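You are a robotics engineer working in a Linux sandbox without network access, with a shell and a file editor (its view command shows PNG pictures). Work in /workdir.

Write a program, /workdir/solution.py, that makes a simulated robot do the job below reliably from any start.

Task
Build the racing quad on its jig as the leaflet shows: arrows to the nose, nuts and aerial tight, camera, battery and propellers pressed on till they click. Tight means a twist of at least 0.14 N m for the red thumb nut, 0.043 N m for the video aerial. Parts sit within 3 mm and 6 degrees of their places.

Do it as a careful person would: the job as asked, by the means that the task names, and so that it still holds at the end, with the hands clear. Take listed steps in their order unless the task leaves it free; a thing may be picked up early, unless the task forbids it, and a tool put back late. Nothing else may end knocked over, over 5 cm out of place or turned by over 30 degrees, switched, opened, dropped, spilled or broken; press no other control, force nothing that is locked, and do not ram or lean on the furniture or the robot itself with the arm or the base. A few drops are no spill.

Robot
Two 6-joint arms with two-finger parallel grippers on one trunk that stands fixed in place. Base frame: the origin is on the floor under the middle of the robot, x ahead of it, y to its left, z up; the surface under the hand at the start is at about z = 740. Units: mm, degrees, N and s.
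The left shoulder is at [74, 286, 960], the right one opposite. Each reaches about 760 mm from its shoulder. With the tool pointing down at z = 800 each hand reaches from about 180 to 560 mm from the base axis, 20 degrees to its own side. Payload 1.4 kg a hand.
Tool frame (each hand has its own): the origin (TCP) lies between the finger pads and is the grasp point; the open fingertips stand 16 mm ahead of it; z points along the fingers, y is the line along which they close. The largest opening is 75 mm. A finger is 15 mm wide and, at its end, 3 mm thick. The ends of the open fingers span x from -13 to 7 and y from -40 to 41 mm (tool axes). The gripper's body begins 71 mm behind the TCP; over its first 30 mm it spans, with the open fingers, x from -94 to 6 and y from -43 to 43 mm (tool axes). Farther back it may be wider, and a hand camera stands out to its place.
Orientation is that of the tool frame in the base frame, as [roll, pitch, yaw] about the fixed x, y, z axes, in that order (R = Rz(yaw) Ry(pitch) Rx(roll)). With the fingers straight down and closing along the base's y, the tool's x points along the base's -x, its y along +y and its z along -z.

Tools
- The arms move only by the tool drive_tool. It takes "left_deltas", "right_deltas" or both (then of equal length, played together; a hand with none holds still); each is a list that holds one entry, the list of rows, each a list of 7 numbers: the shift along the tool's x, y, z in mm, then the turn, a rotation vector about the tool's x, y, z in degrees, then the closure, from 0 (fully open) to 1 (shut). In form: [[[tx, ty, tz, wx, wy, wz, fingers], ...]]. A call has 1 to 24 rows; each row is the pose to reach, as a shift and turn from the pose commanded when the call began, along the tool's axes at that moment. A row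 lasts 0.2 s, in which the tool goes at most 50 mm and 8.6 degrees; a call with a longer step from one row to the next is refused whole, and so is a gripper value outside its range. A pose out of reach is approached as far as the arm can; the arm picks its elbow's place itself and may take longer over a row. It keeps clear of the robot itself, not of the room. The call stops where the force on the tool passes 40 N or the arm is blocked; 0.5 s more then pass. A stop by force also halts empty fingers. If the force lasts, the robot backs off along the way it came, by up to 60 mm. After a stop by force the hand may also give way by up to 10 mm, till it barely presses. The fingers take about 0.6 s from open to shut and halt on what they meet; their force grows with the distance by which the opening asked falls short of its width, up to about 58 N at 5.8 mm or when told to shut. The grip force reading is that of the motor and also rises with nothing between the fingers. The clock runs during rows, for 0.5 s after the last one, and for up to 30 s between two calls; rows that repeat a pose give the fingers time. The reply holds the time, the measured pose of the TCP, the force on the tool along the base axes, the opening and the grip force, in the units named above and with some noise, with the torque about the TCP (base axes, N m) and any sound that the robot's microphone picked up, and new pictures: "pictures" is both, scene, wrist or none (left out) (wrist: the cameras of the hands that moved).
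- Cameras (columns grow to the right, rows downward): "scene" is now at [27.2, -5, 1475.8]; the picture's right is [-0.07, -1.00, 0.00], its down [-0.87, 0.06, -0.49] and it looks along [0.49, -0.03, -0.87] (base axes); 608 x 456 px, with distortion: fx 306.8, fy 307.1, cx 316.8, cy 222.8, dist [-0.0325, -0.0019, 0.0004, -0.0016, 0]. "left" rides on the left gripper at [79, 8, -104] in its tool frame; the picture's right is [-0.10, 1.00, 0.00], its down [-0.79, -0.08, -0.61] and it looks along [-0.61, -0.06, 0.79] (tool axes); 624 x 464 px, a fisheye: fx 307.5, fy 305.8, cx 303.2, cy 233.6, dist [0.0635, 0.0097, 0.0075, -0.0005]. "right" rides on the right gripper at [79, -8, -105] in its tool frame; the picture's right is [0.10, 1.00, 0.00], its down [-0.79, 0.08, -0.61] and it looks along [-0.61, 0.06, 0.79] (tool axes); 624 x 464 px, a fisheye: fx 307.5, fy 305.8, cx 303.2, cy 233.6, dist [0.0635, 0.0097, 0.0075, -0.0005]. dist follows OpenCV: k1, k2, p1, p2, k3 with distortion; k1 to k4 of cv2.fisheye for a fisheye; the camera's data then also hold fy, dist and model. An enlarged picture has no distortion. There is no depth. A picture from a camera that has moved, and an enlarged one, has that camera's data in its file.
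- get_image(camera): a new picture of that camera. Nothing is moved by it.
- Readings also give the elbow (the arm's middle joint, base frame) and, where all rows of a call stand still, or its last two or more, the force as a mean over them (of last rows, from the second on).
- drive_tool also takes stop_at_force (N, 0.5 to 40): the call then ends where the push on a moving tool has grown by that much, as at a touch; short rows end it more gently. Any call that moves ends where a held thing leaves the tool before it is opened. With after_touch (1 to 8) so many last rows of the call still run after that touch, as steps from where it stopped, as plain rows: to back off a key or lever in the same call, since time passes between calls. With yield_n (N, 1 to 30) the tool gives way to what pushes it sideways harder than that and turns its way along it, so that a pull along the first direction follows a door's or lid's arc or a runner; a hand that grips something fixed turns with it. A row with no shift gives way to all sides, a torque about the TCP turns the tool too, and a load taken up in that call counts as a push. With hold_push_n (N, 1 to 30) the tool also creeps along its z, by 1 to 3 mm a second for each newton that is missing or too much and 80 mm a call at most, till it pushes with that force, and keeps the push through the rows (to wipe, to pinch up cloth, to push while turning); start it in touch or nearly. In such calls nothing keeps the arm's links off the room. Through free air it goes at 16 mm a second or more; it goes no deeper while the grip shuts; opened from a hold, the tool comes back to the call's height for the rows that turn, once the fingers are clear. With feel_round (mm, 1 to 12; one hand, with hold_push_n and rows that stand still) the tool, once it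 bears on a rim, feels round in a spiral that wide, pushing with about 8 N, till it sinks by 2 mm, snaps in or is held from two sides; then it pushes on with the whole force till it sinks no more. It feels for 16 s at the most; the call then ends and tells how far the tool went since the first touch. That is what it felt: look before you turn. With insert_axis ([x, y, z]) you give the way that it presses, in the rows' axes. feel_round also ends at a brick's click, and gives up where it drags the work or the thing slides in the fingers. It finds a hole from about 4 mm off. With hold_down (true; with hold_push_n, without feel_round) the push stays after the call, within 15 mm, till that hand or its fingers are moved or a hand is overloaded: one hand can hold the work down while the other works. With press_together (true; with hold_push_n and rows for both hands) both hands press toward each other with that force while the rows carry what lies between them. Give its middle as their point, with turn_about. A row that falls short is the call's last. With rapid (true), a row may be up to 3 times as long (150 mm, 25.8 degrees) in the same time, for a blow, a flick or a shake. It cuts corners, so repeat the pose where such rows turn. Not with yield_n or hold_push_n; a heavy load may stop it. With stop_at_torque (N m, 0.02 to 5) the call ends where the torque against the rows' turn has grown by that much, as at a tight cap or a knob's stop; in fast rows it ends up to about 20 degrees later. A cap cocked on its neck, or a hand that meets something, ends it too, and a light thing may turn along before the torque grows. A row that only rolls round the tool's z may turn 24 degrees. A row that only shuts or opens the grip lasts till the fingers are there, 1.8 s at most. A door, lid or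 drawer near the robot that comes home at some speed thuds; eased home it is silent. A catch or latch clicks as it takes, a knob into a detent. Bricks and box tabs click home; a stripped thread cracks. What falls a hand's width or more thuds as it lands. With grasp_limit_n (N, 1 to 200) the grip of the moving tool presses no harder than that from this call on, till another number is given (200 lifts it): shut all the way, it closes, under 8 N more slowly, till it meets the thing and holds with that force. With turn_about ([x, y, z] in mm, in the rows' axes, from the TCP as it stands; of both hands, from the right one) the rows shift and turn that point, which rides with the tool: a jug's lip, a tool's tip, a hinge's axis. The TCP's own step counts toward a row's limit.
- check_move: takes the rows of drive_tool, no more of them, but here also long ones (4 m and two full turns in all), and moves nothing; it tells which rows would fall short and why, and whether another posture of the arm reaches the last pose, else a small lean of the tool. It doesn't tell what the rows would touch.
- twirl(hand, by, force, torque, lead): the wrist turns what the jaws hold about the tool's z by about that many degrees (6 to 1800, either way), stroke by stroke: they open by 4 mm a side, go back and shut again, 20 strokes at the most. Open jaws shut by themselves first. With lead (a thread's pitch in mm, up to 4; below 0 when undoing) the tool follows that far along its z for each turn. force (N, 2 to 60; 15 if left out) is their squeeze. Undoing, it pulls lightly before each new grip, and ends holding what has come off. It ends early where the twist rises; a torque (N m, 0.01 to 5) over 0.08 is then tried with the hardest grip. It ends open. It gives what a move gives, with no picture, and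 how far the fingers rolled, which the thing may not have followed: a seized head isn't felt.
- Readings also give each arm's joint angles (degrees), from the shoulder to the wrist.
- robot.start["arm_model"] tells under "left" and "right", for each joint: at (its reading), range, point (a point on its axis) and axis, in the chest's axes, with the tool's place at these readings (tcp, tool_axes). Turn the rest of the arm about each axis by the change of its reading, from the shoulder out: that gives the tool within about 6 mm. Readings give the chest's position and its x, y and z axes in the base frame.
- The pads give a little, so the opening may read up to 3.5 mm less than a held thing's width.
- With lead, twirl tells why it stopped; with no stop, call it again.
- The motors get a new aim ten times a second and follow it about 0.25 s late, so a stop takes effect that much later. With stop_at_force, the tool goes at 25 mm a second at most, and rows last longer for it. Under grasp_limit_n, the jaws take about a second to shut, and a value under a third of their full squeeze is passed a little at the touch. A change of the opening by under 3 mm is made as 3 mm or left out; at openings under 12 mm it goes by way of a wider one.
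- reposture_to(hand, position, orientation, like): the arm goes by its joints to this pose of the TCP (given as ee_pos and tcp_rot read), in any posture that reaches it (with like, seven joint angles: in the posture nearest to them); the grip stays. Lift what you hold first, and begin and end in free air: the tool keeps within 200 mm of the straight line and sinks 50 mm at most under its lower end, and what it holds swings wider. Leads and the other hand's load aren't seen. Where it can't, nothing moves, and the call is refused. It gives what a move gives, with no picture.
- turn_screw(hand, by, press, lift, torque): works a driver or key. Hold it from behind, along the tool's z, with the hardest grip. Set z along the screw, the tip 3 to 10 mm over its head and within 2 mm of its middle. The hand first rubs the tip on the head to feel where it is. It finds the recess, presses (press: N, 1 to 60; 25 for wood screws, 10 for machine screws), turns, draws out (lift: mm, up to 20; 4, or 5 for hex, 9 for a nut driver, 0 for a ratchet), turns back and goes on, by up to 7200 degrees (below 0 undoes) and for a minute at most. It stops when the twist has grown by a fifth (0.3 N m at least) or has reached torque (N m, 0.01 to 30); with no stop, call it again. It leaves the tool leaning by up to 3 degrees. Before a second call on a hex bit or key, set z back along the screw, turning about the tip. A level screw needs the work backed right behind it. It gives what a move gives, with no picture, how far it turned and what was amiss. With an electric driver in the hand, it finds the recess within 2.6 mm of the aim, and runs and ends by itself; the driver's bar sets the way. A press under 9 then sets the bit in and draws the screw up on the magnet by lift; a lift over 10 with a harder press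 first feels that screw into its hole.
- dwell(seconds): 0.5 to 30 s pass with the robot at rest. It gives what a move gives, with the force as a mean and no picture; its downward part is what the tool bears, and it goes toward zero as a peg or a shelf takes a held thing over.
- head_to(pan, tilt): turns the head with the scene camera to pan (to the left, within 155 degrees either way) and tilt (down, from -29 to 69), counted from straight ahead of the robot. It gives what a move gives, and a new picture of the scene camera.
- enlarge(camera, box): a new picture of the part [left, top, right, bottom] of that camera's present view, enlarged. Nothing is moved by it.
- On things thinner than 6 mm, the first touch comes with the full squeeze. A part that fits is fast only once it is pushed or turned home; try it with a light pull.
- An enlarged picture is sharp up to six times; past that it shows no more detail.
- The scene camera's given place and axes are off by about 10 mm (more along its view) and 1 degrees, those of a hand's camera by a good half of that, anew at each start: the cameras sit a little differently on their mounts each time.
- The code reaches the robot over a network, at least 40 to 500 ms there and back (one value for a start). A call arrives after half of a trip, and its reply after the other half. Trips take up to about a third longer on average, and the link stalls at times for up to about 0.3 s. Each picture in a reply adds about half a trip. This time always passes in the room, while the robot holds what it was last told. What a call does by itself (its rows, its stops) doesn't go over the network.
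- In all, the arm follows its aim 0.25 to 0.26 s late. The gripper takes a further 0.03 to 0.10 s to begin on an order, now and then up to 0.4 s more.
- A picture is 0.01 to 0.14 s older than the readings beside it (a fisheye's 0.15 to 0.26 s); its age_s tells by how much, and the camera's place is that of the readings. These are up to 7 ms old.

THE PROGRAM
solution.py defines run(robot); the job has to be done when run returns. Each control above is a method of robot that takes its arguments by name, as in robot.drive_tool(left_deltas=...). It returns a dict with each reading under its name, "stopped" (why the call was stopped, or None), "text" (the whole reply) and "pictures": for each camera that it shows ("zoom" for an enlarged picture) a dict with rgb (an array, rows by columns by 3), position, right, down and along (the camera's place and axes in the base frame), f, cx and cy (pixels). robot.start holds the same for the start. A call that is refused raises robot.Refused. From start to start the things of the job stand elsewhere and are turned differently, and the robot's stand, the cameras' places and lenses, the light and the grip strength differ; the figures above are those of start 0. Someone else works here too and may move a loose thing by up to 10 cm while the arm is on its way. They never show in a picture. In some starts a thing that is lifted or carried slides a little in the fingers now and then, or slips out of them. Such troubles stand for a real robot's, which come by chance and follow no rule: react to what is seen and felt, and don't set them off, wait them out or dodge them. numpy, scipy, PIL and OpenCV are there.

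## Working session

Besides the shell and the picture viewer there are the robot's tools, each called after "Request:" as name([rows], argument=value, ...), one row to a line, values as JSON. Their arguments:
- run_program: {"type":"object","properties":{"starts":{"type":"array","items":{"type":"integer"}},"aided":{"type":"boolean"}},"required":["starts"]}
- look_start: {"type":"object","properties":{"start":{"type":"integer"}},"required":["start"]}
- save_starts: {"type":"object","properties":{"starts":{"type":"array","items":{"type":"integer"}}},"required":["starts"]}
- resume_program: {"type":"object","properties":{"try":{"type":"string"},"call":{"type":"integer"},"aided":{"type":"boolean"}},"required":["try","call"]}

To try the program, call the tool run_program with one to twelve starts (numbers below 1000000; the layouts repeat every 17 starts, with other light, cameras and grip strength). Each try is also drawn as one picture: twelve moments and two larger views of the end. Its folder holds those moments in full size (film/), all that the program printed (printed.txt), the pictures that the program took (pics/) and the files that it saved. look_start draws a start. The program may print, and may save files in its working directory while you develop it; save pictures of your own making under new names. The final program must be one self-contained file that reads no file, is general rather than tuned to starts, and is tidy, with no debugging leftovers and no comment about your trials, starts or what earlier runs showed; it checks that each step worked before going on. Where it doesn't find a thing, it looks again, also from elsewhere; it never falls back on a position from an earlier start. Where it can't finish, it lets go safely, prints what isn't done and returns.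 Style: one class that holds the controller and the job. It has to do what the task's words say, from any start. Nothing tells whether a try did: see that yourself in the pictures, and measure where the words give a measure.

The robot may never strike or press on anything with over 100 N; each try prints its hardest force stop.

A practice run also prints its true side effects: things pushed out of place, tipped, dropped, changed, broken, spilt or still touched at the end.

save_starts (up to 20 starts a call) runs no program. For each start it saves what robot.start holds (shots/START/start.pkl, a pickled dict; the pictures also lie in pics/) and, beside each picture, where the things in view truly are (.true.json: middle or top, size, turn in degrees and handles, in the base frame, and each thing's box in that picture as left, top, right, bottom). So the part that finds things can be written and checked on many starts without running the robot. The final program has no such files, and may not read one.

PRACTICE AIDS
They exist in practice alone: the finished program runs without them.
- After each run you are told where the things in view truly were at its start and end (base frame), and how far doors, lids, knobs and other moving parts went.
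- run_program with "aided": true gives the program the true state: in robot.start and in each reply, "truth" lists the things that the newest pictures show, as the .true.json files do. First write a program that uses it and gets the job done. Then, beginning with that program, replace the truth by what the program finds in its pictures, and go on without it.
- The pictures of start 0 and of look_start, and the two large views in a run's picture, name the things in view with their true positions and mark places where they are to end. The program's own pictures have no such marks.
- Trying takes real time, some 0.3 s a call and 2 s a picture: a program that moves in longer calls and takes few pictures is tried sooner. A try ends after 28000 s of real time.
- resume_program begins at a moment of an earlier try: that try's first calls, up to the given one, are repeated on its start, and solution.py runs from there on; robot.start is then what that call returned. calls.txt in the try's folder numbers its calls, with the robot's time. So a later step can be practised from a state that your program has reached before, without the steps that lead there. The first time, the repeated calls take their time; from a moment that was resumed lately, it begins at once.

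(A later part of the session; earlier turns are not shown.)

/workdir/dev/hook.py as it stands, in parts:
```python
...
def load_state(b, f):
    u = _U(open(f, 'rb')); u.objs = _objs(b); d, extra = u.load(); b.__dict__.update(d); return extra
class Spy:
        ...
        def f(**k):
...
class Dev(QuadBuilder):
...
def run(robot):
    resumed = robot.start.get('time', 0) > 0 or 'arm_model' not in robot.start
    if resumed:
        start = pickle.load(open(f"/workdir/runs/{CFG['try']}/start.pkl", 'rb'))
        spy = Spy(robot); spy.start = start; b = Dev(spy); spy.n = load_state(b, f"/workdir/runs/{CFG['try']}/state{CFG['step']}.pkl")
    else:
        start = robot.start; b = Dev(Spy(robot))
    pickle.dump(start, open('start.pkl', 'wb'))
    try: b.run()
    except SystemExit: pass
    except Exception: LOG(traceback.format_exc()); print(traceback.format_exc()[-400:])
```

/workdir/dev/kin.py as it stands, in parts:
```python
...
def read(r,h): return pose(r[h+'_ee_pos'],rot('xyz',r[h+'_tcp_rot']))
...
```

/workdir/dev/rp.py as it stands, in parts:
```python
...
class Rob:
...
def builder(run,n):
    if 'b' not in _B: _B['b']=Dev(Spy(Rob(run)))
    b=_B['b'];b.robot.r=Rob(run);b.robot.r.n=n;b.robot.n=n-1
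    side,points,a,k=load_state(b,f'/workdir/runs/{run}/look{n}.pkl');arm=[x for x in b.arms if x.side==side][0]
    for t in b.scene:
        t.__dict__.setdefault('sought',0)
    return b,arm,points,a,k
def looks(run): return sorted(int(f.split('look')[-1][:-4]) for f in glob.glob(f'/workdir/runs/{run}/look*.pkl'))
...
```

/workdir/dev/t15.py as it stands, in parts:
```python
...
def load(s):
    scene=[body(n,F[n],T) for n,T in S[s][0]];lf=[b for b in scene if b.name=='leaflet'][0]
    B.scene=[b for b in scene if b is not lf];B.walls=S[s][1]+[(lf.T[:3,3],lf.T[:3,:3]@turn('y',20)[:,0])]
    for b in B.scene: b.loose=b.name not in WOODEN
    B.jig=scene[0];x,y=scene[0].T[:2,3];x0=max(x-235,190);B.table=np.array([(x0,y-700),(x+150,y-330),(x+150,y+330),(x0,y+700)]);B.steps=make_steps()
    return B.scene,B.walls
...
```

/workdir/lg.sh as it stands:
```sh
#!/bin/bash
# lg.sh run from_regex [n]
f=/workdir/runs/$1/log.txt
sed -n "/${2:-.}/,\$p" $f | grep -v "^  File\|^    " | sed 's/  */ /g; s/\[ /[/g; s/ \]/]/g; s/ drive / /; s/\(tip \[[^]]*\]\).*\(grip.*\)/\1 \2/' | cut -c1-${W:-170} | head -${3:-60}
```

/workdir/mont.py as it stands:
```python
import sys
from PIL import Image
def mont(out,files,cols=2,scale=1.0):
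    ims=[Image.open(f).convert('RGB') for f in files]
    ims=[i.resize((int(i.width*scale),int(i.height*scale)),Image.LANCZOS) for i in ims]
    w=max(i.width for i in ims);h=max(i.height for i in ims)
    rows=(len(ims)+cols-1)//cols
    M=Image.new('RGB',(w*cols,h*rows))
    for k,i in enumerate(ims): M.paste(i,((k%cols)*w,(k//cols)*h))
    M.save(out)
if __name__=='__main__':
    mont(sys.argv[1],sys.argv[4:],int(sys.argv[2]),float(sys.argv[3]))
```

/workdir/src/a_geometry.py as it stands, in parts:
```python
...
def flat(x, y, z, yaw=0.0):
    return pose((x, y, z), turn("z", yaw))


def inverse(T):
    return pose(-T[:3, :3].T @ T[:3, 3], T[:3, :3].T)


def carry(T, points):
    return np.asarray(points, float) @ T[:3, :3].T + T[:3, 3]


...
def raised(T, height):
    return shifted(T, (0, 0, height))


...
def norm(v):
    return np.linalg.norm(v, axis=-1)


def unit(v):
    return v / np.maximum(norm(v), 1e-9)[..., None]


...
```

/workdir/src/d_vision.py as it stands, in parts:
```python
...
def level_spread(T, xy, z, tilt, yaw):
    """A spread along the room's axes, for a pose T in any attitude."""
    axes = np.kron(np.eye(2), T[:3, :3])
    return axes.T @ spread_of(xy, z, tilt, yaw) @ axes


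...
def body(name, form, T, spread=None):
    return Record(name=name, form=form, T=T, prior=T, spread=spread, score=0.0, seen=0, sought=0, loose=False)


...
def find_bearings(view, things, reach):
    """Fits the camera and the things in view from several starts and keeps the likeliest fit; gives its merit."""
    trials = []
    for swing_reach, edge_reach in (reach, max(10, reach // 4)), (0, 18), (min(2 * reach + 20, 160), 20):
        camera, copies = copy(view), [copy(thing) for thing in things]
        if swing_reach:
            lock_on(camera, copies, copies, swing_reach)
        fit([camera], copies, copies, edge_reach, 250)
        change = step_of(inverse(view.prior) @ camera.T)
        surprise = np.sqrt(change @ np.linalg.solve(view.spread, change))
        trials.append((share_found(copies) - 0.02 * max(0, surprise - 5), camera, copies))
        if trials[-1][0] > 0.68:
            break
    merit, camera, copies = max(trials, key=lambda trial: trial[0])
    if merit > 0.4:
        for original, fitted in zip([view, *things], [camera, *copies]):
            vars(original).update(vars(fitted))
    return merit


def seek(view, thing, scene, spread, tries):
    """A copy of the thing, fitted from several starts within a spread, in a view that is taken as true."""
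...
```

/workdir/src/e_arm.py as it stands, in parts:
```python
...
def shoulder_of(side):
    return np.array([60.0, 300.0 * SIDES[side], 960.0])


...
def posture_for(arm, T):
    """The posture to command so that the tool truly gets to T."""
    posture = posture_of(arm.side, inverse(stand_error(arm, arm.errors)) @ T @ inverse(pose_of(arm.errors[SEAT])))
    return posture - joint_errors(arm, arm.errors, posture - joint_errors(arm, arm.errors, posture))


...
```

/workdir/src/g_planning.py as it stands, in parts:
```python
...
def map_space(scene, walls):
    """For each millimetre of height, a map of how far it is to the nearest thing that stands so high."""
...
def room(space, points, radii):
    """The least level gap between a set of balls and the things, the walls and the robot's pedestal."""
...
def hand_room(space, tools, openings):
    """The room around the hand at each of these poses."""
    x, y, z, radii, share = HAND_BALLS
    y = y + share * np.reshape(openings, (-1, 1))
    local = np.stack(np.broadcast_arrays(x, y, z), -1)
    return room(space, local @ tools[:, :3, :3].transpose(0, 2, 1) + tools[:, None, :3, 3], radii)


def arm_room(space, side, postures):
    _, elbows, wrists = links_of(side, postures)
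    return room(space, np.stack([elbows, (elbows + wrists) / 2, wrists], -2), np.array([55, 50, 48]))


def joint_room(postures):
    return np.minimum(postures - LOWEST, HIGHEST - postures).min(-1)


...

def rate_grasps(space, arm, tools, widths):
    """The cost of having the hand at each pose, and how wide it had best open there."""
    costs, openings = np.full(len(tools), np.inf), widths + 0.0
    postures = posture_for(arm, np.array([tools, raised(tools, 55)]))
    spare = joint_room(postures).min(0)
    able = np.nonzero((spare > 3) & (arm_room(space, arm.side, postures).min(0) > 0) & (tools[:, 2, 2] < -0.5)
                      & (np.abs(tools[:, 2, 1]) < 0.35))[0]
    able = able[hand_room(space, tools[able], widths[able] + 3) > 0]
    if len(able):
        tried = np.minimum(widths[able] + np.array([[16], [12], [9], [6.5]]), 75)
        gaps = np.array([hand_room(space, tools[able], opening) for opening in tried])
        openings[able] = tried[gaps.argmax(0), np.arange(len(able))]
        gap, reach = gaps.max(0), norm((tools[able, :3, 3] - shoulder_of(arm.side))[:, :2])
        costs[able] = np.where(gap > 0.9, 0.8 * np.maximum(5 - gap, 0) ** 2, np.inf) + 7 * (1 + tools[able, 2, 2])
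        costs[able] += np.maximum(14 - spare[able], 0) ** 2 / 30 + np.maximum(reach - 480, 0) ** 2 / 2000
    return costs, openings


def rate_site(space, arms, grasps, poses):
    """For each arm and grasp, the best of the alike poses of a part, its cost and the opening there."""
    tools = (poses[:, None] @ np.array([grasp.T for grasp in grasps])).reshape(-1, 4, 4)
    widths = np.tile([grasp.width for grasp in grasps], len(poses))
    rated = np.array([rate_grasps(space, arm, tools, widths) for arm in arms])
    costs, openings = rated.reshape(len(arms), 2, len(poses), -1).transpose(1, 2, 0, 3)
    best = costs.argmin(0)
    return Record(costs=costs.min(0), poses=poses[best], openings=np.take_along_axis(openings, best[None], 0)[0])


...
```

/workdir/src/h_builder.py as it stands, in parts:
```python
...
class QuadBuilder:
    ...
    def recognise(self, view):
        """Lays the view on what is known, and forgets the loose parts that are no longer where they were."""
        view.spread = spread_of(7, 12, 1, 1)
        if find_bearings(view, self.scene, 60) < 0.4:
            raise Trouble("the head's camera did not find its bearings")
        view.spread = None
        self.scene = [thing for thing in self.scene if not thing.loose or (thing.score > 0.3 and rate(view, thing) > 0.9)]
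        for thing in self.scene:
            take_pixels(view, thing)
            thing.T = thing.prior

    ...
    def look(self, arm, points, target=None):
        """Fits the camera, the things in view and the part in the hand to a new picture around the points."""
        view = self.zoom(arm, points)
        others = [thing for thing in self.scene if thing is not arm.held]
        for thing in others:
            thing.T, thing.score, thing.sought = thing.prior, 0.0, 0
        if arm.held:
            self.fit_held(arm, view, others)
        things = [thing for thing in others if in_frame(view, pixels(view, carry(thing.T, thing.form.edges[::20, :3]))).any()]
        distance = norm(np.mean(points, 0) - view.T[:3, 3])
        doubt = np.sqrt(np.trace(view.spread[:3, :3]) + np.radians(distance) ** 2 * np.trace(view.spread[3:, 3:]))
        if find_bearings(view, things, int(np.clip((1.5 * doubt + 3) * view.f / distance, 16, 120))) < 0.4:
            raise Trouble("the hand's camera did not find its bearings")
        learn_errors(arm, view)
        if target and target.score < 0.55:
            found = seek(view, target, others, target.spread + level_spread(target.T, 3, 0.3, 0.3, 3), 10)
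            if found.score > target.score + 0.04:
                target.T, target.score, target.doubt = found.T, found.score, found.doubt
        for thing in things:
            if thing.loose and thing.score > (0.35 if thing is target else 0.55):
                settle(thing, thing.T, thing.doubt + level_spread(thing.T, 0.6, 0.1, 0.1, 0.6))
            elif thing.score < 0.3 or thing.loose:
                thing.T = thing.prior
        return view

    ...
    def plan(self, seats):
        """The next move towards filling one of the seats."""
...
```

Request:
run_program(starts=[4,7,0,12])

```text
start 4: the program ran to its end; ended at 251 s after 108 calls; force stops 0; side effects: quad arm0 is still touched; picture: runs/013_start4/film.png
truly, at the start (base frame, mm): bottom plate middle [348.0, -171.0, 782.0], turned -90.0 degrees; green motor arm middle [368.0, 110.0, 755.0], turned -105.0 degrees; green motor arm middle [425.0, 275.0, 755.0], turned 97.0 degrees; purple motor arm middle [372.0, 274.0, 755.0], turned 89.0 degrees; purple motor arm middle [490.0, 247.0, 755.0], turned 81.0 degrees; red speed controller board middle [311.0, -20.0, 746.0], turned 43.0 degrees; blue flight controller board middle [502.0, -297.0, 746.0], turned -20.0 degrees; yellow video transmitter board middle [489.0, -61.0, 746.0], turned -85.0 degrees; top plate middle [433.0, -169.0, 759.0], turned -90.0 degrees; spacer sleeve middle [600.0, -99.0, 767.0], turned -90.0 degrees; spacer sleeve middle [600.0, -154.0, 767.0], turned -90.0 degrees; green push-on propeller middle [521.0, 408.0, 745.0], turned -106.0 degrees; green push-on propeller middle [346.0, 422.0, 745.0], turned -103.0 degrees; purple push-on propeller middle [464.0, 451.0, 745.0], turned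 -56.0 degrees; purple push-on propeller middle [321.0, 411.0, 745.0], turned -81.0 degrees; red thumb nut middle [569.0, -181.0, 747.0], turned 177.0 degrees
truly, at the end (base frame, mm): bottom plate middle [485.0, 70.0, 790.0], turned -90.0 degrees; green motor arm middle [365.0, 111.0, 799.0], turned -105.0 degrees; green motor arm middle [438.0, 118.0, 780.0], turned 134.0 degrees; purple motor arm middle [532.0, 118.0, 780.0], turned 45.0 degrees; purple motor arm middle [438.0, 24.0, 780.0], turned -136.0 degrees; red speed controller board middle [311.0, -20.0, 746.0], turned 43.0 degrees; blue flight controller board middle [502.0, -297.0, 746.0], turned -20.0 degrees; yellow video transmitter board middle [489.0, -61.0, 746.0], turned -85.0 degrees; top plate middle [433.0, -169.0, 759.0], turned -90.0 degrees; spacer sleeve middle [600.0, -99.0, 767.0], turned -90.0 degrees; spacer sleeve middle [600.0, -154.0, 767.0], turned -90.0 degrees; green push-on propeller middle [521.0, 408.0, 745.0], turned -106.0 degrees; green push-on propeller middle [346.0, 422.0, 745.0], turned -103.0 degrees; purple push-on propeller middle [464.0, 451.0, 745.0], turned -56.0 degrees; purple push-on propeller middle [321.0, 411.0, 745.0], turned -81.0 degrees; red thumb nut middle [569.0, -181.0, 747.0], turned 177.0 degrees
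ative, seat.entry + 6)
    ~~~~~~~~~~~~^^^^^^^^^^^^^^^^^^^^^^^^^^^^^^^^^^^^^^^^^^^^^^^^
  File "solution.py", line 1561, in line_up
    self.travel(arm, raised(goal() @ inverse(arm.grip), height + 40))
    ~~~~~~~~~~~^^^^^^^^^^^^^^^^^^^^^^^^^^^^^^^^^^^^^^^^^^^^^^^^^^^^^^
  File "solution.py", line 1355, in travel
    raise Trouble("no free way was found")
<run_path>.Trouble: no free way was found

start 7: the program ran to its end; ended at 100 s after 46 calls; force stops 0; side effects: none; picture: runs/013_start7/film.png
truly, at the start (base frame, mm): bottom plate middle [344.0, -408.0, 768.0], turned 127.0 degrees; green motor arm middle [252.0, 175.0, 755.0], turned 98.0 degrees; green motor arm middle [382.0, 206.0, 755.0], turned 86.0 degrees; purple motor arm middle [333.0, 230.0, 755.0], turned 59.0 degrees; purple motor arm middle [431.0, 175.0, 755.0], turned 97.0 degrees; red speed controller board middle [234.0, -165.0, 747.0], turned -135.0 degrees; blue flight controller board middle [420.0, -323.0, 746.0], turned 115.0 degrees; yellow video transmitter board middle [476.0, -186.0, 746.0], turned 70.0 degrees; top plate middle [362.0, -240.0, 759.0], turned -90.0 degrees; spacer sleeve middle [529.0, -170.0, 767.0], turned -90.0 degrees; spacer sleeve middle [529.0, -225.0, 767.0], turned -90.0 degrees; green push-on propeller middle [508.0, 385.0, 745.0], turned -33.0 degrees; green push-on propeller middle [313.0, 354.0, 745.0], turned -105.0 degrees; purple push-on propeller middle [404.0, 359.0, 745.0], turned -101.0 degrees; purple push-on propeller middle [284.0, 396.0, 745.0], turned -87.0 degrees; red thumb nut middle [298.0, -3.0, 747.0], turned 87.0 degrees
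truly, at the end (base frame, mm): bottom plate middle [415.0, -1.0, 790.0], turned -90.0 degrees; green motor arm middle [252.0, 175.0, 755.0], turned 98.0 degrees; green motor arm middle [382.0, 206.0, 755.0], turned 86.0 degrees; purple motor arm middle [324.0, 302.0, 755.0], turned 74.0 degrees; purple motor arm middle [431.0, 175.0, 755.0], turned 97.0 degrees; red speed controller board middle [234.0, -165.0, 747.0], turned -135.0 degrees; blue flight controller board middle [420.0, -323.0, 746.0], turned 115.0 degrees; yellow video transmitter board middle [476.0, -186.0, 746.0], turned 70.0 degrees; top plate middle [362.0, -240.0, 759.0], turned -90.0 degrees; spacer sleeve middle [529.0, -170.0, 767.0], turned -90.0 degrees; spacer sleeve middle [529.0, -225.0, 767.0], turned -90.0 degrees; green push-on propeller middle [508.0, 385.0, 745.0], turned -33.0 degrees; green push-on propeller middle [313.0, 354.0, 745.0], turned -105.0 degrees; purple push-on propeller middle [404.0, 359.0, 745.0], turned -101.0 degrees; purple push-on propeller middle [284.0, 396.0, 745.0], turned -87.0 degrees; red thumb nut middle [298.0, -3.0, 747.0], turned 87.0 degrees
ove(seats)
         ~~~~~~~~~~~~~~~^^^^^^^
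  File "solution.py", line 1664, in do_move
    self.pick(move)
    ~~~~~~~~~^^^^^^
  File "solution.py", line 1755, in pick
    return super().pick(move, *a, **k)
           ~~~~~~~~~~~~^^^^^^^^^^^^^^^
  File "solution.py", line 1539, in pick
    raise Trouble(f"the {part.name} is not where it was")
<run_path>.Trouble: the purple arm is not where it was

start 0: the program ran to its end; ended at 215 s after 98 calls; force stops 0; side effects: quad arm2 is still touched; picture: runs/013_start0/film.png
truly, at the start (base frame, mm): bottom plate middle [394.0, -395.0, 768.0], turned 127.0 degrees; green motor arm middle [335.0, 194.0, 755.0], turned 94.0 degrees; green motor arm middle [460.0, 205.0, 755.0], turned 88.0 degrees; purple motor arm middle [363.0, 219.0, 755.0], turned 109.0 degrees; purple motor arm middle [489.0, 178.0, 755.0], turned 59.0 degrees; red speed controller board middle [363.0, -74.0, 746.0], turned -130.0 degrees; blue flight controller board middle [471.0, -124.0, 746.0], turned -85.0 degrees; yellow video transmitter board middle [321.0, -7.0, 746.0], turned -53.0 degrees; top plate middle [433.0, -240.0, 759.0], turned -90.0 degrees; spacer sleeve middle [600.0, -170.0, 767.0], turned -90.0 degrees; spacer sleeve middle [600.0, -225.0, 767.0], turned -90.0 degrees; green push-on propeller middle [514.0, 367.0, 745.0], turned -105.0 degrees; green push-on propeller middle [399.0, 305.0, 745.0], turned -80.0 degrees; purple push-on propeller middle [484.0, 378.0, 745.0], turned -112.0 degrees; purple push-on propeller middle [332.0, 357.0, 745.0], turned -80.0 degrees; red thumb nut middle [527.0, -184.0, 747.0], turned -13.0 degrees
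truly, at the end (base frame, mm): bottom plate middle [485.0, -2.0, 790.0], turned -90.0 degrees; green motor arm middle [335.0, 194.0, 755.0], turned 94.0 degrees; green motor arm middle [438.0, 47.0, 780.0], turned 134.0 degrees; purple motor arm middle [361.0, 220.0, 800.0], turned 108.0 degrees; purple motor arm middle [438.0, -47.0, 780.0], turned -135.0 degrees; red speed controller board middle [363.0, -74.0, 746.0], turned -130.0 degrees; blue flight controller board middle [471.0, -124.0, 746.0], turned -85.0 degrees; yellow video transmitter board middle [321.0, -7.0, 746.0], turned -53.0 degrees; top plate middle [433.0, -240.0, 759.0], turned -90.0 degrees; spacer sleeve middle [600.0, -170.0, 767.0], turned -90.0 degrees; spacer sleeve middle [600.0, -225.0, 767.0], turned -90.0 degrees; green push-on propeller middle [514.0, 367.0, 745.0], turned -105.0 degrees; green push-on propeller middle [399.0, 305.0, 745.0], turned -80.0 degrees; purple push-on propeller middle [484.0, 378.0, 745.0], turned -112.0 degrees; purple push-on propeller middle [332.0, 357.0, 745.0], turned -80.0 degrees; red thumb nut middle [527.0, -184.0, 747.0], turned -13.0 degrees
ative, seat.entry + 6)
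    ~~~~~~~~~~~~^^^^^^^^^^^^^^^^^^^^^^^^^^^^^^^^^^^^^^^^^^^^^^^^
  File "solution.py", line 1561, in line_up
    self.travel(arm, raised(goal() @ inverse(arm.grip), height + 40))
    ~~~~~~~~~~~^^^^^^^^^^^^^^^^^^^^^^^^^^^^^^^^^^^^^^^^^^^^^^^^^^^^^^
  File "solution.py", line 1355, in travel
    raise Trouble("no free way was found")
<run_path>.Trouble: no free way was found

start 12: the program ran to its end; ended at 309 s after 144 calls; force stops 0; side effects: none; picture: runs/013_start12/film.png
truly, at the start (base frame, mm): bottom plate middle [277.0, -171.0, 782.0], turned -90.0 degrees; green motor arm middle [282.0, 174.0, 755.0], turned 120.0 degrees; green motor arm middle [290.0, 24.0, 755.0], turned -80.0 degrees; purple motor arm middle [350.0, 255.0, 755.0], turned 95.0 degrees; purple motor arm middle [449.0, 326.0, 755.0], turned 42.0 degrees; red speed controller board middle [265.0, -283.0, 746.0], turned 176.0 degrees; blue flight controller board middle [332.0, -324.0, 746.0], turned 169.0 degrees; yellow video transmitter board middle [456.0, -224.0, 746.0], turned -68.0 degrees; top plate middle [362.0, -169.0, 759.0], turned -90.0 degrees; spacer sleeve middle [529.0, -99.0, 767.0], turned -90.0 degrees; spacer sleeve middle [529.0, -154.0, 767.0], turned -90.0 degrees; green push-on propeller middle [395.0, 392.0, 745.0], turned -117.0 degrees; green push-on propeller middle [321.0, 422.0, 745.0], turned -93.0 degrees; purple push-on propeller middle [363.0, 450.0, 745.0], turned -83.0 degrees; purple push-on propeller middle [252.0, 476.0, 745.0], turned 66.0 degrees; red thumb nut middle [390.0, -292.0, 747.0], turned 23.0 degrees
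truly, at the end (base frame, mm): bottom plate middle [414.0, 69.0, 790.0], turned -90.0 degrees; green motor arm middle [367.0, 118.0, 780.0], turned 135.0 degrees; green motor arm middle [461.0, 24.0, 780.0], turned -45.0 degrees; purple motor arm middle [367.0, 24.0, 780.0], turned -135.0 degrees; purple motor arm middle [461.0, 118.0, 780.0], turned 45.0 degrees; red speed controller board middle [415.0, 71.0, 775.0], turned -90.0 degrees; blue flight controller board middle [332.0, -324.0, 746.0], turned 169.0 degrees; yellow video transmitter board middle [456.0, -224.0, 746.0], turned -68.0 degrees; top plate middle [362.0, -169.0, 759.0], turned -90.0 degrees; spacer sleeve middle [529.0, -99.0, 767.0], turned -90.0 degrees; spacer sleeve middle [529.0, -154.0, 767.0], turned -90.0 degrees; green push-on propeller middle [395.0, 392.0, 745.0], turned -117.0 degrees; green push-on propeller middle [321.0, 422.0, 745.0], turned -93.0 degrees; purple push-on propeller middle [363.0, 450.0, 745.0], turned -83.0 degrees; purple push-on propeller middle [252.0, 476.0, 745.0], turned 66.0 degrees; red thumb nut middle [390.0, -292.0, 747.0], turned 23.0 degrees
                ~~~~~~~~~~~~^^^^^^^^^^^^^^^^^^^^^^
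  File "solution.py", line 1486, in look
    learn_errors(arm, view)
    ~~~~~~~~~~~~^^^^^^^^^^^
  File "solution.py", line 791, in learn_errors
    arm.doubt = arm.doubt - gain @ (view.spread - view.doubt) @ gain.T
                                                  ^^^^^^^^^^
AttributeError: 'types.SimpleNamespace' object has no attribute 'doubt'
```

```bash
cd /workdir; cat > lq.sh <<'E'
#!/bin/bash
# lq.sh run from_regex [n] : log without plain drive lines
sed -n "/${2:-.}/,\$p" /workdir/runs/$1/log.txt | grep -v "^  File\|^    " | sed 's/  */ /g; s/\[ /[/g; s/ \]/]/g; s/ drive / /; s/ *$//; s/ f[0-9]* [0-9.]*s tip//' | grep -v "^ [0-9]* [lr] n[0-9]* \[.* g [0-9.]*$" | cut -c1-${W:-170} | head -${3:-60}
E
chmod +x lq.sh; W=190 ./lq.sh 013_start12 . 90
```

```text
mount left [-3.1 5.2 -3.6 0.2 -0.1 -0.7] [4.9 3.9 -1.3 -0.2 0.3 -0.7]
 17 LOOK [-12.7 -1.8 0.3 -1.4 0.3 0.2] ji91 tr81 ra91 topl78 bopl55 grar60 grar68 blbo69 nu67 sl70 sl82
 19 LOOK [-0.8 -1.5 0.6 0.4 0.4 0.5] ji90 tr94 ra97 grar44 grar85 puar80 ba91 sl56 sl69
mount right [-0.7 0.2 -2. -0.2 -0.3 -0.2] [-0.4 1. -1.1 -0.3 0.2 -0.]
 23 LOOK [-8.9 -13. -0.1 0.7 1.1 0.3] ji86 ra99 grar82 grar65 puar61 puar45 grpr70 ba73 ca85 sl53
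 25 LOOK [-2.9 2.8 -0.9 -0.3 0.1 -0.5] ji94 ra94 grar73 grar76 puar79 puar73 ba80 ca69 sl41
MOVE 0 done 0 call 25
 pick bottom plate right cost 1.3 final w 33.5 at [19. -0. 38.] pitch 12 12 open 49.5 49.5 from [269. -177. 754.] to [402. 66. 762.]
 28 LOOK [4.3 -1.2 2.4 0.3 -0.3 -0.1] ji93 tr53 topl87 bopl68 grar74 grar46 rebo56
 30 LOOK [0.1 0.1 0. -0. 0. -0.1] ji73 tr62 topl74 bopl68 grar70 rebo61 ba37
 31 r n1 {'grasp_limit_n': 45.0} [277.1 -182.7 790.7] F [-1. -0. 2.] o 32.4 g 40.7
 35 LOOK [0.6 1.1 -1.3 0.1 0.2 -0.1] ji94 bopl73 grar79 grar72 puar59 puar75 grpr29 grip [0. 0.1 -0.6 -0.2 0. 0.6]
 37 LOOK [0.2 -0.3 -0.1 0. 0. 0.] ji96 bopl73 grar78 grar74 puar57 puar73 grpr24 grip [0. 0. 0. -0. -0. 0.]
 insert miss [1.2 -1.6 14.5 -0.2 -0.1 -0.] entry 8.4
 inserted [-0.2 2.1 -0.5 0. 0.2 -0.2]
 39 LOOK [0.1 0.3 0.4 0.1 -0. -0.1] ji95 bopl73 grar80 grar75 puar56 puar70 grip [-0. 0.1 0.1 0. 0.2 0.]
 is_on True [-0.4 0.4 -0.2 0.2 -0. -0.1]
 43 LOOK [0.2 0.2 -1.8 0. 0.1 0.] ji95 bopl71 grar78 grar87 puar72 puar65 grpr39 grpr48
MOVE 1 done 1 call 43
 pick purple arm left cost 0.0 final w 14 at [37. 0. 17.] pitch 0 0 open 30.0 30.0 from [400. 292. 740.] to [418. 82. 765.]
 47 LOOK [-6. 0.8 -0.4 0.3 0.3 -0.2] puar61 puar73 grpr74 pupr80 ba96 ca53
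 49 LOOK [0.1 -0.4 -0.6 0. -0. -0.] puar72 ba80 ca20
 50 l n1 {'grasp_limit_n': 45.0} [443.3 321.1 756.2] F [1. 0. 1.] o 12.9 g 39.4
 54 LOOK [0.8 0.3 -0.1 -0. -0.4 -0.2] ji90 bopl81 puar75 ba92 ca96 grip [-0.6 -0.2 -1. 0.1 -0.3 -0.4]
 insert miss [0. -0.6 47.2 -0.4 -0.5 0.5] entry 40.6
 inserted [0.1 -0.1 0.1 -0.2 -0.3 -0.]
 57 LOOK [0.1 -0. -0.1 -0.1 -0.1 -0.1] ji87 bopl75 puar74 ba94 grip [0.1 -0. 0.2 -0. -0.4 0.1]
 is_on True [0.3 -0.7 -0.2 -0.1 -0.6 -0.1]
 61 LOOK [0.3 -0.4 -0.8 0. -0.1 0.] ji84 bopl78 puar70 ba94
MOVE 2 done 2 call 61
 pick purple arm left cost 1.2 final w 14 at [37. 0. 17.] pitch 0 0 open 30.0 30.0 from [339. 205. 740.] to [387. 51. 765.]
 64 LOOK [0.1 -1.1 1.1 0.3 0.1 0.] ji95 bopl43 grar52 puar70 grpr79 grpr0 pupr52 ba96 ca65
 66 LOOK [0.1 -0.2 -0.4 0. 0. 0.1] puar62
 67 l n1 {'grasp_limit_n': 45.0} [352. 248.2 755.8] F [-0. 0. 2.] o 13.2 g 39.3
 74 LOOK [0.9 -0.5 -0.9 0.1 0.2 0.1] ji96 tr81 topl72 bopl84 grar88 grar78 puar55 grip [0.1 -0.1 -0.1 0.2 -0.4 -0.2]
 insert miss [-0.2 0.8 47. 0.2 -0.2 0.2] entry 40.6
 inserted [-0. 0.2 0.4 0.1 -0. -0.1]
 77 LOOK [0.5 0.7 0.1 0.1 0.1 0.] ji95 tr91 topl74 bopl64 grar92 puar56 grip [-0.1 0. -0. 0. 0.5 0.]
 is_on True [-0.3 0.5 1.1 0.2 0.4 -0.2]
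 81 LOOK [0.4 -0.3 -1.2 -0.1 -0. -0.] ji96 tr93 topl75 bopl68 grar78 grar78 puar70 puar75
MOVE 3 done 3 call 81
 pick green arm left cost 1.8 final w 14 at [49. 0. 18.] pitch 12 12 open 30.0 30.0 from [270. 62. 740.] to [417. 52. 765.]
 84 LOOK [0.7 0.6 -0.2 -0.2 0.1 0.1] ji94 tr75 bopl60 grar75 puar65
 86 LOOK [-0.5 0. -0.5 0.1 0.1 0.1] ji58 tr100 grar64 puar60
 87 l n1 {'grasp_limit_n': 45.0} [288.1 16. 758.] F [-1. 1. 1.] o 12.9 g 40.1
 91 LOOK [0.2 0.1 0.8 -0.1 -0.1 0.] ji92 tr92 ra62 topl42 bopl70 grar67 puar70 puar75 yebo63 nu70 nu59 grip [0.6 -0. -0.2 0.1 0.2 -0.3]
 insert miss [-1. -0.8 47.8 -0. -0.2 0.3] entry 40.6
 inserted [1.2 0.4 0.4 -0. -0.5 -0.1]
 94 LOOK [-0. -0.1 -0.5 -0. -0. 0.1] ji98 tr84 ra93 bopl55 grar59 puar66 puar72 yebo65 grip [-0.1 0. 0.1 0. 0.3 0.1]
 is_on True [1. 0.3 0.2 0.1 -0.2 -0.3]
 98 LOOK [-0.4 0.2 -1. 0. 0.1 0.] ji90 tr89 ra97 bopl66 grar73 puar68 puar69 yebo66 sl83
MOVE 4 done 4 call 98
 pick green arm left cost 0.7 final w 14 at [41. -0. 18.] pitch 12 12 open 30.0 26.0 from [291. 129. 740.] to [387. 82. 765.]
 101 LOOK [-0.4 -0.1 -0.2 0. 0.1 0.1] ji90 bopl55 grar66 puar76 puar77
 103 LOOK [0. -0.8 -0.1 0. -0.1 0.1] ji84 grar62
 104 l n1 {'grasp_limit_n': 45.0} [280.8 166.6 756.9] F [-0. -1. 1.] o 12.9 g 39.6
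 108 LOOK [-0.6 -0.1 0.1 -0.1 0.1 0.1] ji88 tr81 topl80 bopl46 grar82 grar59 puar73 puar74 grip [-0.5 0.1 -0.3 0.7 -0.2 0.7]
 insert miss [0.2 1.8 47.9 0.4 0.1 -0.8] entry 40.6
 inserted [0.2 0.3 1.5 0. 0.2 0.]
 111 LOOK [0.4 0.4 0.3 -0.1 -0. 0.] ji72 bopl33 grar63 grar58 puar74 puar78 grip [0.1 -0. -0.2 0.1 -0.1 -0.1]
 is_on True [0.2 -0.3 2.2 0. 0.5 0.3]
 115 LOOK [-0.2 0.1 -0.6 -0. 0.1 -0.1] ji80 tr90 bopl46 grar87 grar70 puar69 puar73
MOVE 5 done 5 call 115
 pick red board right cost 7.7 final w 36.4 at [-0. -3. 19.] pitch 22 22 open 52.4 52.4 from [258. -290. 740.] to [402. 66. 769.]
 119 LOOK [-0.8 2.9 -0.3 0.2 0.6 0.] tr79 rebo71 blbo73 nu77
 121 LOOK [0.7 0. 0.1 -0.1 -0. 0.1] tr100 rebo50 blbo64
 123 LOOK [-0.1 0.1 0.1 -0. -0. 0.] tr100 rebo46 blbo65
 125 LOOK [0.1 0.1 -0.1 -0. -0. 0.] tr100 rebo45 blbo63
 127 LOOK [0.1 -0. 0.1 -0. -0. 0.] tr98 rebo48 blbo59
 128 r n1 {'grasp_limit_n': 45.0} [265. -280. 757.9] F [0. 1. 2.] o 35.7 g 41.0
 132 LOOK [-1. -0.1 -1.2 0.1 -0.1 -0.4] ji65 bopl40 grar60 grar51 puar65 puar53 rebo53 grip [0. 0.2 -0.1 -0.1 -0.3 0.]
 insert miss [0.5 -0.4 43.3 0.4 -0.3 0.1] entry 35.6
 inserted [-0.1 0.1 0. 0.2 0. -0.]
 135 LOOK [0.5 -0.4 0.1 0.1 -0.1 -0.] ji75 bopl54 grar62 grar64 puar66 puar54 rebo40 grip [-0. -0. 0.1 -0. -0.2 0.]
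 is_on True [-0.3 0.8 0.1 0.5 -0.1 0.3]
 139 LOOK [-1. 0.2 -0.7 0.1 0. 0.] ji82 bopl44 grar60 grar64 puar51 puar62 rebo51
MOVE 6 done 6 call 139
 pick blue board right cost 1.2 final w 50.2 at [4. -4. 20.] pitch 22 22 open 66.2 66.2 from [326. -331. 740.] to [402. 66. 782.]
 142 LOOK [-0. 0.9 0.2 -0.2 0.1 -0.1] tr100 blbo59 nu83 nu87
 144 LOOK [-0.1 -0. 0. -0. 0. 0.]
Traceback (most recent call last):
AttributeError: 'types.SimpleNamespace' object has no attribute 'doubt'
```

```bash
cd /workdir; python mont.py v/a.png 3 0.8 runs/013_start12/ov144.jpg runs/013_start12/ov135.jpg runs/013_start12/ov127.jpg; W=190 ./lg.sh 013_start12 " 11[6-9] \| 12[0-8] " 13;  W=190 ./lq.sh 013_start0 "MOVE 0" 60 | grep -v LOOK
```

```text
 116 l n12 [298.9 341.7 1121.6] F [-0. -1. -2.] o 25.8 g 0.0 
 117 r n14 [266. -276.6 827.6] F [-0. -1. 0.] o 52.2 g 0.0 
 118 r n17 [266.9 -276.3 796.8] F [-0. 2. 1.] o 52.2 g 0.0 
 119 LOOK f436 0.2s tip [-0.8 2.9 -0.3 0.2 0.6 0.] tr79 rebo71 blbo73 nu77
 120 r n17 [267.1 -279.5 757.4] F [-0. -0. -0.] o 52.2 g 0.2 
 121 LOOK f883 0.8s tip [0.7 0. 0.1 -0.1 -0. 0.1] tr100 rebo50 blbo64
 122 r n19 [265.6 -280.3 757.5] F [-0. -0. 1.] o 52.2 g 0.1 
 123 LOOK f882 0.8s tip [-0.1 0.1 0.1 -0. -0. 0.] tr100 rebo46 blbo65
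 124 r n19 [265.6 -280.6 756.6] F [0. 0. 1.] o 52.2 g 0.0 
 125 LOOK f883 0.8s tip [0.1 0.1 -0.1 -0. -0. 0.] tr100 rebo45 blbo63
 126 r n19 [264.9 -280.1 758.] F [-0. 0. 0.] o 52.2 g 0.1 
 127 LOOK f881 0.7s tip [0.1 -0. 0.1 -0. -0. 0.] tr98 rebo48 blbo59
 128 r n1 {'grasp_limit_n': 45.0} [265. -280. 757.9] F [0. 1. 2.] o 35.7 g 41.0 
MOVE 0 done 0 call 23
 pick bottom plate right cost 1.4 final w 46.1 at [3. -3. 38.] pitch 22 22 open 62.1 62.1 from [387. -402. 740.] to [478. -4. 762.]
 29 r n1 {'grasp_limit_n': 45.0} [395.1 -391.3 776.9] F [1. 0. -1.] o 45.2 g 39.8
 insert miss [-0.7 -2. 13.9 -0.4 -0.5 0.1] entry 8.4
 inserted [-0.6 0.2 -0.2 -0.2 -0.2 -0.]
 is_on True [-0.5 0.6 0.2 -0. -0.1 -0.]
MOVE 1 done 1 call 43
 pick green arm left cost 1.9 final w 14 at [41. -0. 18.] pitch 12 12 open 30.0 26.0 from [452. 157. 740.] to [463. 12. 765.]
 52 l n1 {'grasp_limit_n': 45.0} [457.7 197.9 758.8] F [0. -1. 0.] o 13.0 g 40.4
 insert miss [-0.3 0.3 46.9 0.4 -0.1 0.2] entry 40.6
 inserted [-5.8 -0.9 40. -0.1 1.7 0.1]
 is_on False [-6.3 -1.5 41.2 -0.1 2.2 0.4]
 insert miss [-0.7 -0.2 47.2 0.2 0.1 0.3] entry 40.6
 inserted [0.9 0.1 1.7 0.1 0.4 -0.2]
 is_on True [1. -0.2 2.1 -0.1 0.7 -0.6]
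MOVE 2 done 2 call 69
 pick purple arm left cost 2.1 final w 14 at [37. 0. 17.] pitch 0 0 open 30.0 30.0 from [459. 135. 740.] to [463. -19. 765.]
 75 l n1 {'grasp_limit_n': 45.0} [486.3 171.3 758.4] F [-1. 0. -0.] o 13.1 g 38.7
 insert miss [-0. -0.8 46.6 -0.1 0.2 0.1] entry 40.6
 inserted [0.5 -0.4 0.5 -0. 0.2 0.1]
 is_on True [-0.6 -0.2 1.1 0.1 0.3 0.3]
MOVE 3 done 3 call 91
 pick purple arm left cost 11.8 final w 14 at [27. -0. 17.] pitch 0 0 open 30.0 20.5 from [370. 173. 740.] to [494. 11. 765.]
 97 l n1 {'grasp_limit_n': 45.0} [366.3 197.2 755.7] F [-1. 0. 0.] o 13.2 g 38.4
TROUBLE no free way was found
Traceback (most recent call last):
<run_path>.Trouble: no free way was found
```

View /workdir/v/a.png

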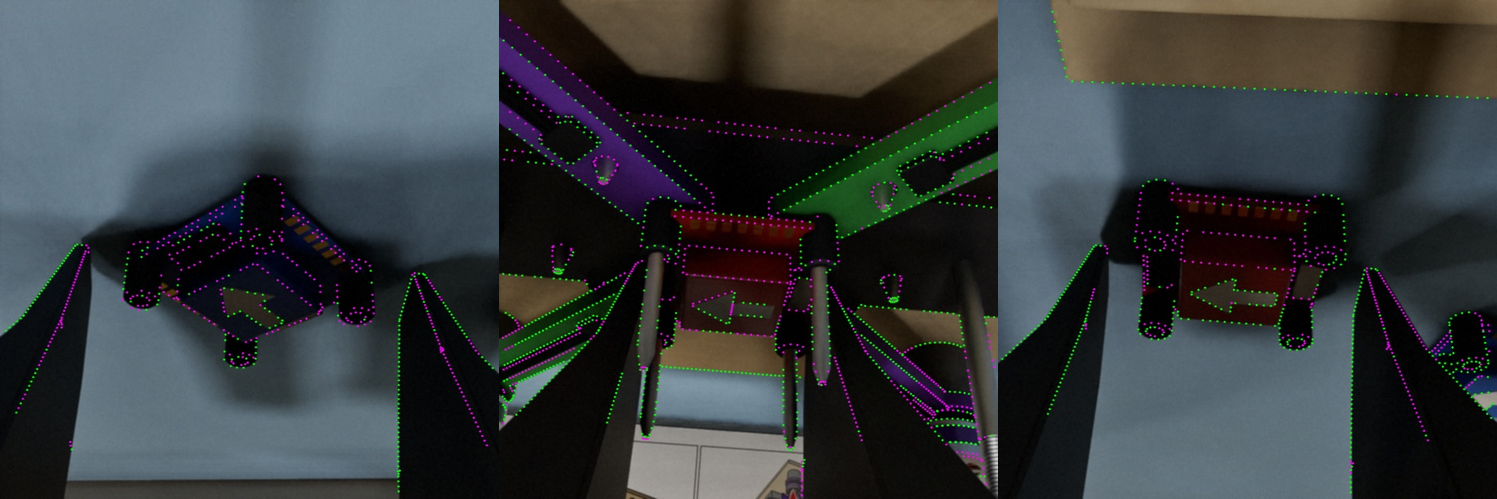

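```bash
cd /workdir; cat > dev/t17.py <<'E'
# why no way
exec(open('/workdir/dev/rp.py').read().split("if __name__")[0])
run=sys.argv[1];b=Dev(Spy(Rob(run)));k=max(int(f.split('state')[-1][:-4]) for f in glob.glob(f'/workdir/runs/{run}/state*.pkl'))
load_state(b,f'/workdir/runs/{run}/state{k}.pkl')
step=[s for s in b.steps if any(x.part is None for x in s)][0];m=b.plan([x for x in step if x.part is None]);arm=m.arm
grip=inverse(m.grasp.T);load=carry(grip,m.part.form.edges[::5,:3]);space=map_space([t for t in b.scene if t is not m.part],b.walls)
a=raised(m.start@m.grasp.T,50);g=raised(m.goal@m.grasp.T,m.seat.entry+46)
print(posture_for(arm,a),posture_for(arm,g))
for T in a,g,raised(g,30):
    q=posture_for(arm,T[None]);print(hand_room(space,T[None],14),arm_room(space,arm.side,q),joint_room(q),room(space,carry(T,load)[None],8)+8)
E
python dev/t17.py 013_start0; python dev/t17.py 013_start4
cat > dev/t18.py <<'E'
# score statistics over saved looks
exec(open('/workdir/dev/rp.py').read().split("if __name__")[0])
def LOG(*a): pass
def save_state(*a): pass
def overlay(*a): return np.zeros((2,2,3),'u1')
R=[]
for run in sys.argv[1:]:
    for n in looks(run):
        b,arm,points,a,k=builder(run,n);t=arm.held or (a[0] if a else None)
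        if t is None: continue
        try: v=b.look(arm,points,*a,**k)
        except Trouble: print(run,n,'trouble');continue
        s=t.score;g=body(t.name,t.form,t.T@flat(14,9,0,25));null=seek(v,g,[x for x in b.scene if x is not t],level_spread(g.T,3,.3,.3,3),3)
        R.append((t.name.split()[-1]+('H' if arm.held else ''),s,null.score if norm(null.T[:3,3]-t.T[:3,3])>5 else 0))
for nm in sorted({r[0] for r in R}):
    s=np.array([r[1:] for r in R if r[0]==nm]);print(nm,len(s),(100*np.percentile(s[:,0],[0,15,50])).round(),'null',(100*np.percentile(s[:,1],[50,100])).round())
E
python - <<'E'
p='/workdir/src/d_vision.py';s=open(p).read()
s=s.replace('''keeps the likeliest fit; gives its merit."""''','''keeps the likeliest fit; tells if that was good."""''')
s=s.replace('''    if merit > 0.4:
        for original, fitted in zip([view, *things], [camera, *copies]):
            vars(original).update(vars(fitted))
    return merit
''','''    if merit < 0.33:
        return False
    for original, fitted in zip([view, *things], [camera, *copies]):
        vars(original).update(vars(fitted))
    return True
''')
open(p,'w').write(s)
p='/workdir/src/h_builder.py';s=open(p).read()
s=s.replace("if find_bearings(view, self.scene, 60) < 0.4:","if not find_bearings(view, self.scene, 60):").replace("if find_bearings(view, things, int(np.clip((1.5 * doubt + 3) * view.f / distance, 16, 120))) < 0.4:","if not find_bearings(view, things, int(np.clip((1.5 * doubt + 3) * view.f / distance, 16, 120))):")
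open(p,'w').write(s)
E
python dev/t18.py 013_start12 013_start4 013_start0
```

```text
[-23.   26.9 112.6  38.6  -2.1 -46.5] [-34.4  69.4  20.6  87.6  -2.4 -98.4]
[28.4] [19.4] [42.4] [74.4]
[28.4] [19.4] [-10.4] [74.4]
[28.4] [19.4] [-17.9] [74.4]
[-28.9  28.9 108.4  38.9 -21.6 -77. ] [-29.7  64.7  30.7  64.2  -5.8 -15.6]
[28.4] [19.4] [37.] [12.7]
[28.4] [19.4] [-0.3] [74.4]
[28.4] [19.4] [-17.7] [74.4]
arm 23 [62. 63. 70.] null [ 2. 15.]
armH 22 [55. 59. 66.] null [ 4. 11.]
board 7 [40. 44. 48.] null [3. 6.]
boardH 2 [40. 42. 46.] null [6. 6.]
plate 8 [49. 52. 63.] null [ 7. 11.]
plateH 8 [52. 54. 55.] null [ 7. 10.]
```

```bash
cd /workdir; python - <<'E'
import pickle
s=pickle.load(open('runs/013_start0/start.pkl','rb'));m=s['arm_model']['left']
print([ (j['range']) for j in (m['joints'] if isinstance(m,dict) else m)])
p='/workdir/src/g_planning.py';s=open(p).read()
s=s.replace('''def rate_grasps(space, arm, tools, widths):
    """The cost of having the hand at each pose, and how wide it had best open there."""''','''def rate_grasps(space, arm, tools, widths, lift):
    """The cost of having the hand at each pose and up to lift above it, and how wide it had best open there."""''')
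s=s.replace('''    postures = posture_for(arm, np.array([tools, raised(tools, 55)]))
''','''    above = raised(tools, lift)
    above[:, :2, 3] += 7 * unit((tools[:, :3, 3] - shoulder_of(arm.side))[:, :2])
    postures = posture_for(arm, np.array([tools, above]))
''')
s=s.replace("def rate_site(space, arms, grasps, poses):","def rate_site(space, arms, grasps, poses, lift=65):").replace("rate_grasps(space, arm, tools, widths) for","rate_grasps(space, arm, tools, widths, lift) for")
s=s.replace("(spare > 3)","(spare > 1)")
open(p,'w').write(s)
E
grep -h "short\|reach" runs/011_start*/log.txt runs/012*/log.txt | cut -c1-260 | head -5; grep -n "leant" -B6 runs/012_start2/log.txt | cut -c1-250 | head -20
```

```text
cam (340, 0, 760) (-6, 0, 0) every row is in reach
cam (340, 0, 790) (-6, 0, 0) every row is in reach
cam (340, 0, 820) (-6, 0, 0) every row is in reach
cam (340, 0, 850) (-6, 0, 0) every row is in reach
cam (340, 0, 880) (-6, 0, 0) every row is in reach
10-  19 LOOK f294 0.2s tip [-4.93 -4.05 -0.51 -0.19  0.27  0.1 ] grpr0.69 pupr0.80 ca0.79
11-  20 drive l n20 {'hold_push_n': 3, 'insert_axis': [-0.6079528419554937, 0.02906594745669362, 0.7934409320527166]} [425.1 612.2 824.5] F [-5. -5.  4.] o 20.4 g 0.1  
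12-pitch 55 tip 1.5043517365578705 body [-17.4  -17.02]
13-  22 drive l n2  [387.5 574.5 821.7] F [ 2.  2. -1.] o 20.4 g 0.0  
14-  23 drive l n5  [377.9 565.  825.2] F [-1. -0.  0.] o 20.4 g 0.1  
15-  24 LOOK f330 0.1s tip [-0.24 -0.32  0.24  0.07  0.02  0.13] grpr0.68 pupr0.71 pupr0.86 ca0.82
16:  25 drive l n20 {'hold_push_n': 3, 'insert_axis': [-0.9218191681043227, 0.03810397508892743, 0.38574280083739326]} [383.  572.1 829.5] F [-4. -3.  0.] o 20.4 g 0.0  the left forearm leant on something, up to 24 N
17-pitch 25 tip -59.07899370896889 body [-11.07 -11.55]
18:  27 drive l n2  [358.2 545.5 820. ] F [ 2.  1. -0.] o 20.4 g 0.0  the left forearm leant on something, up to 24 NTraceback (most recent call last):
  File "<stdin>", line 3, in <module>
KeyError: 'joints'
```

```bash
cd /workdir; python - <<'E'
import pickle
s=pickle.load(open('runs/013_start0/start.pkl','rb'));m=s['arm_model']['left']
print({k:(v['range'] if isinstance(v,dict) and 'range' in v else '') for k,v in m.items()})
E
ls runs/012_start2/film; cut -c1-200 runs/012_start2/log.txt | sed -n 5,26p; sed -n 18,34p runs/012_start2/calls.txt | tr '\n' ';'
```

```text
{'at': '', 'range': '', 'point': '', 'axis': '', 'slides': '', 'tcp': '', 'tool_axes': ''}
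00_0s.png
01_6s.png
02_17s.png
03_24s.png
04_29s.png
05_34s.png
06_34s.png
07_34s.png
08_43s.png
09_44s.png
10_52s.png
11_55s.png
  15 LOOK f365 0.3s tip [-1.51 -1.67  2.28 -0.35 -2.54 -2.41] ji0.97 tr0.74 ra0.95 topl0.87 bopl0.36 grar0.86 puar0.94 rebo0.74 blbo0.65 yebo0.76 nu0.74 nu0.64 sl0.56
  16 drive l n7  [423.4 122.6 870.1] F [-0. -1.  1.] o 75.0 g 0.0  
  17 LOOK f339 0.2s tip [-1.25 -1.69 -0.13  0.18  0.38  0.23] ji0.94 ra0.98 grar0.51 grar0.81 puar0.88 puar0.80 rebo0.76 blbo0.61 ba0.90 nu0.76 sl0.48
wall [476.78 574.24 740.  ] [ 0.69  0.72 -0.  ] 500.19717374792424 [450.94 107.86 740.  ]
  18 drive l n15  [399.3 585.1 821.3] F [ 1.  1. -1.] o 20.4 g 0.0  
  19 LOOK f294 0.2s tip [-4.93 -4.05 -0.51 -0.19  0.27  0.1 ] grpr0.69 pupr0.80 ca0.79
  20 drive l n20 {'hold_push_n': 3, 'insert_axis': [-0.6079528419554937, 0.02906594745669362, 0.7934409320527166]} [425.1 612.2 824.5] F [-5. -5.  4.] o 20.4 g 0.1  
pitch 55 tip 1.5043517365578705 body [-17.4  -17.02]
  22 drive l n2  [387.5 574.5 821.7] F [ 2.  2. -1.] o 20.4 g 0.0  
  23 drive l n5  [377.9 565.  825.2] F [-1. -0.  0.] o 20.4 g 0.1  
  24 LOOK f330 0.1s tip [-0.24 -0.32  0.24  0.07  0.02  0.13] grpr0.68 pupr0.71 pupr0.86 ca0.82
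  25 drive l n20 {'hold_push_n': 3, 'insert_axis': [-0.9218191681043227, 0.03810397508892743, 0.38574280083739326]} [383.  572.1 829.5] F [-4. -3.  0.] o 20.4 g 0.0  the left forearm leant on somethin
pitch 25 tip -59.07899370896889 body [-11.07 -11.55]
  27 drive l n2  [358.2 545.5 820. ] F [ 2.  1. -0.] o 20.4 g 0.0  the left forearm leant on something, up to 24 N
-32.0 [330. 580. 788.]
  28 drive l n7  [360.  596.5 815. ] F [ 2.  1. -0.] o 20.4 g 0.0  
  29 drive l n20 {'hold_push_n': 3, 'insert_axis': [0.8971515234528504, -0.014932182313288871, 0.4414704677524785]} [359.5 595.9 783.1] F [-2. -2.  7.] o 20.4 g 0.0  
cam z 15.843895999515553 nominal 15.184258235502625 tip 40.223577663167134 pitch 68.94016201815668
  31 drive l n5  [361.2 596.5 831.8] F [1. 1. 0.] o 20.4 g 0.1  
18 28.8 s drive_tool;19 29.1 s enlarge;20 34.2 s drive_tool;21 34.5 s get_image;22 35.8 s drive_tool;23 37.9 s drive_tool;24 38.2 s enlarge;25 43.2 s drive_tool;26 43.5 s get_image;27 44.9 s drive_tool;28 47.6 s drive_tool;29 52.4 s drive_tool;30 52.7 s enlarge;31 54.7 s drive_tool;
```

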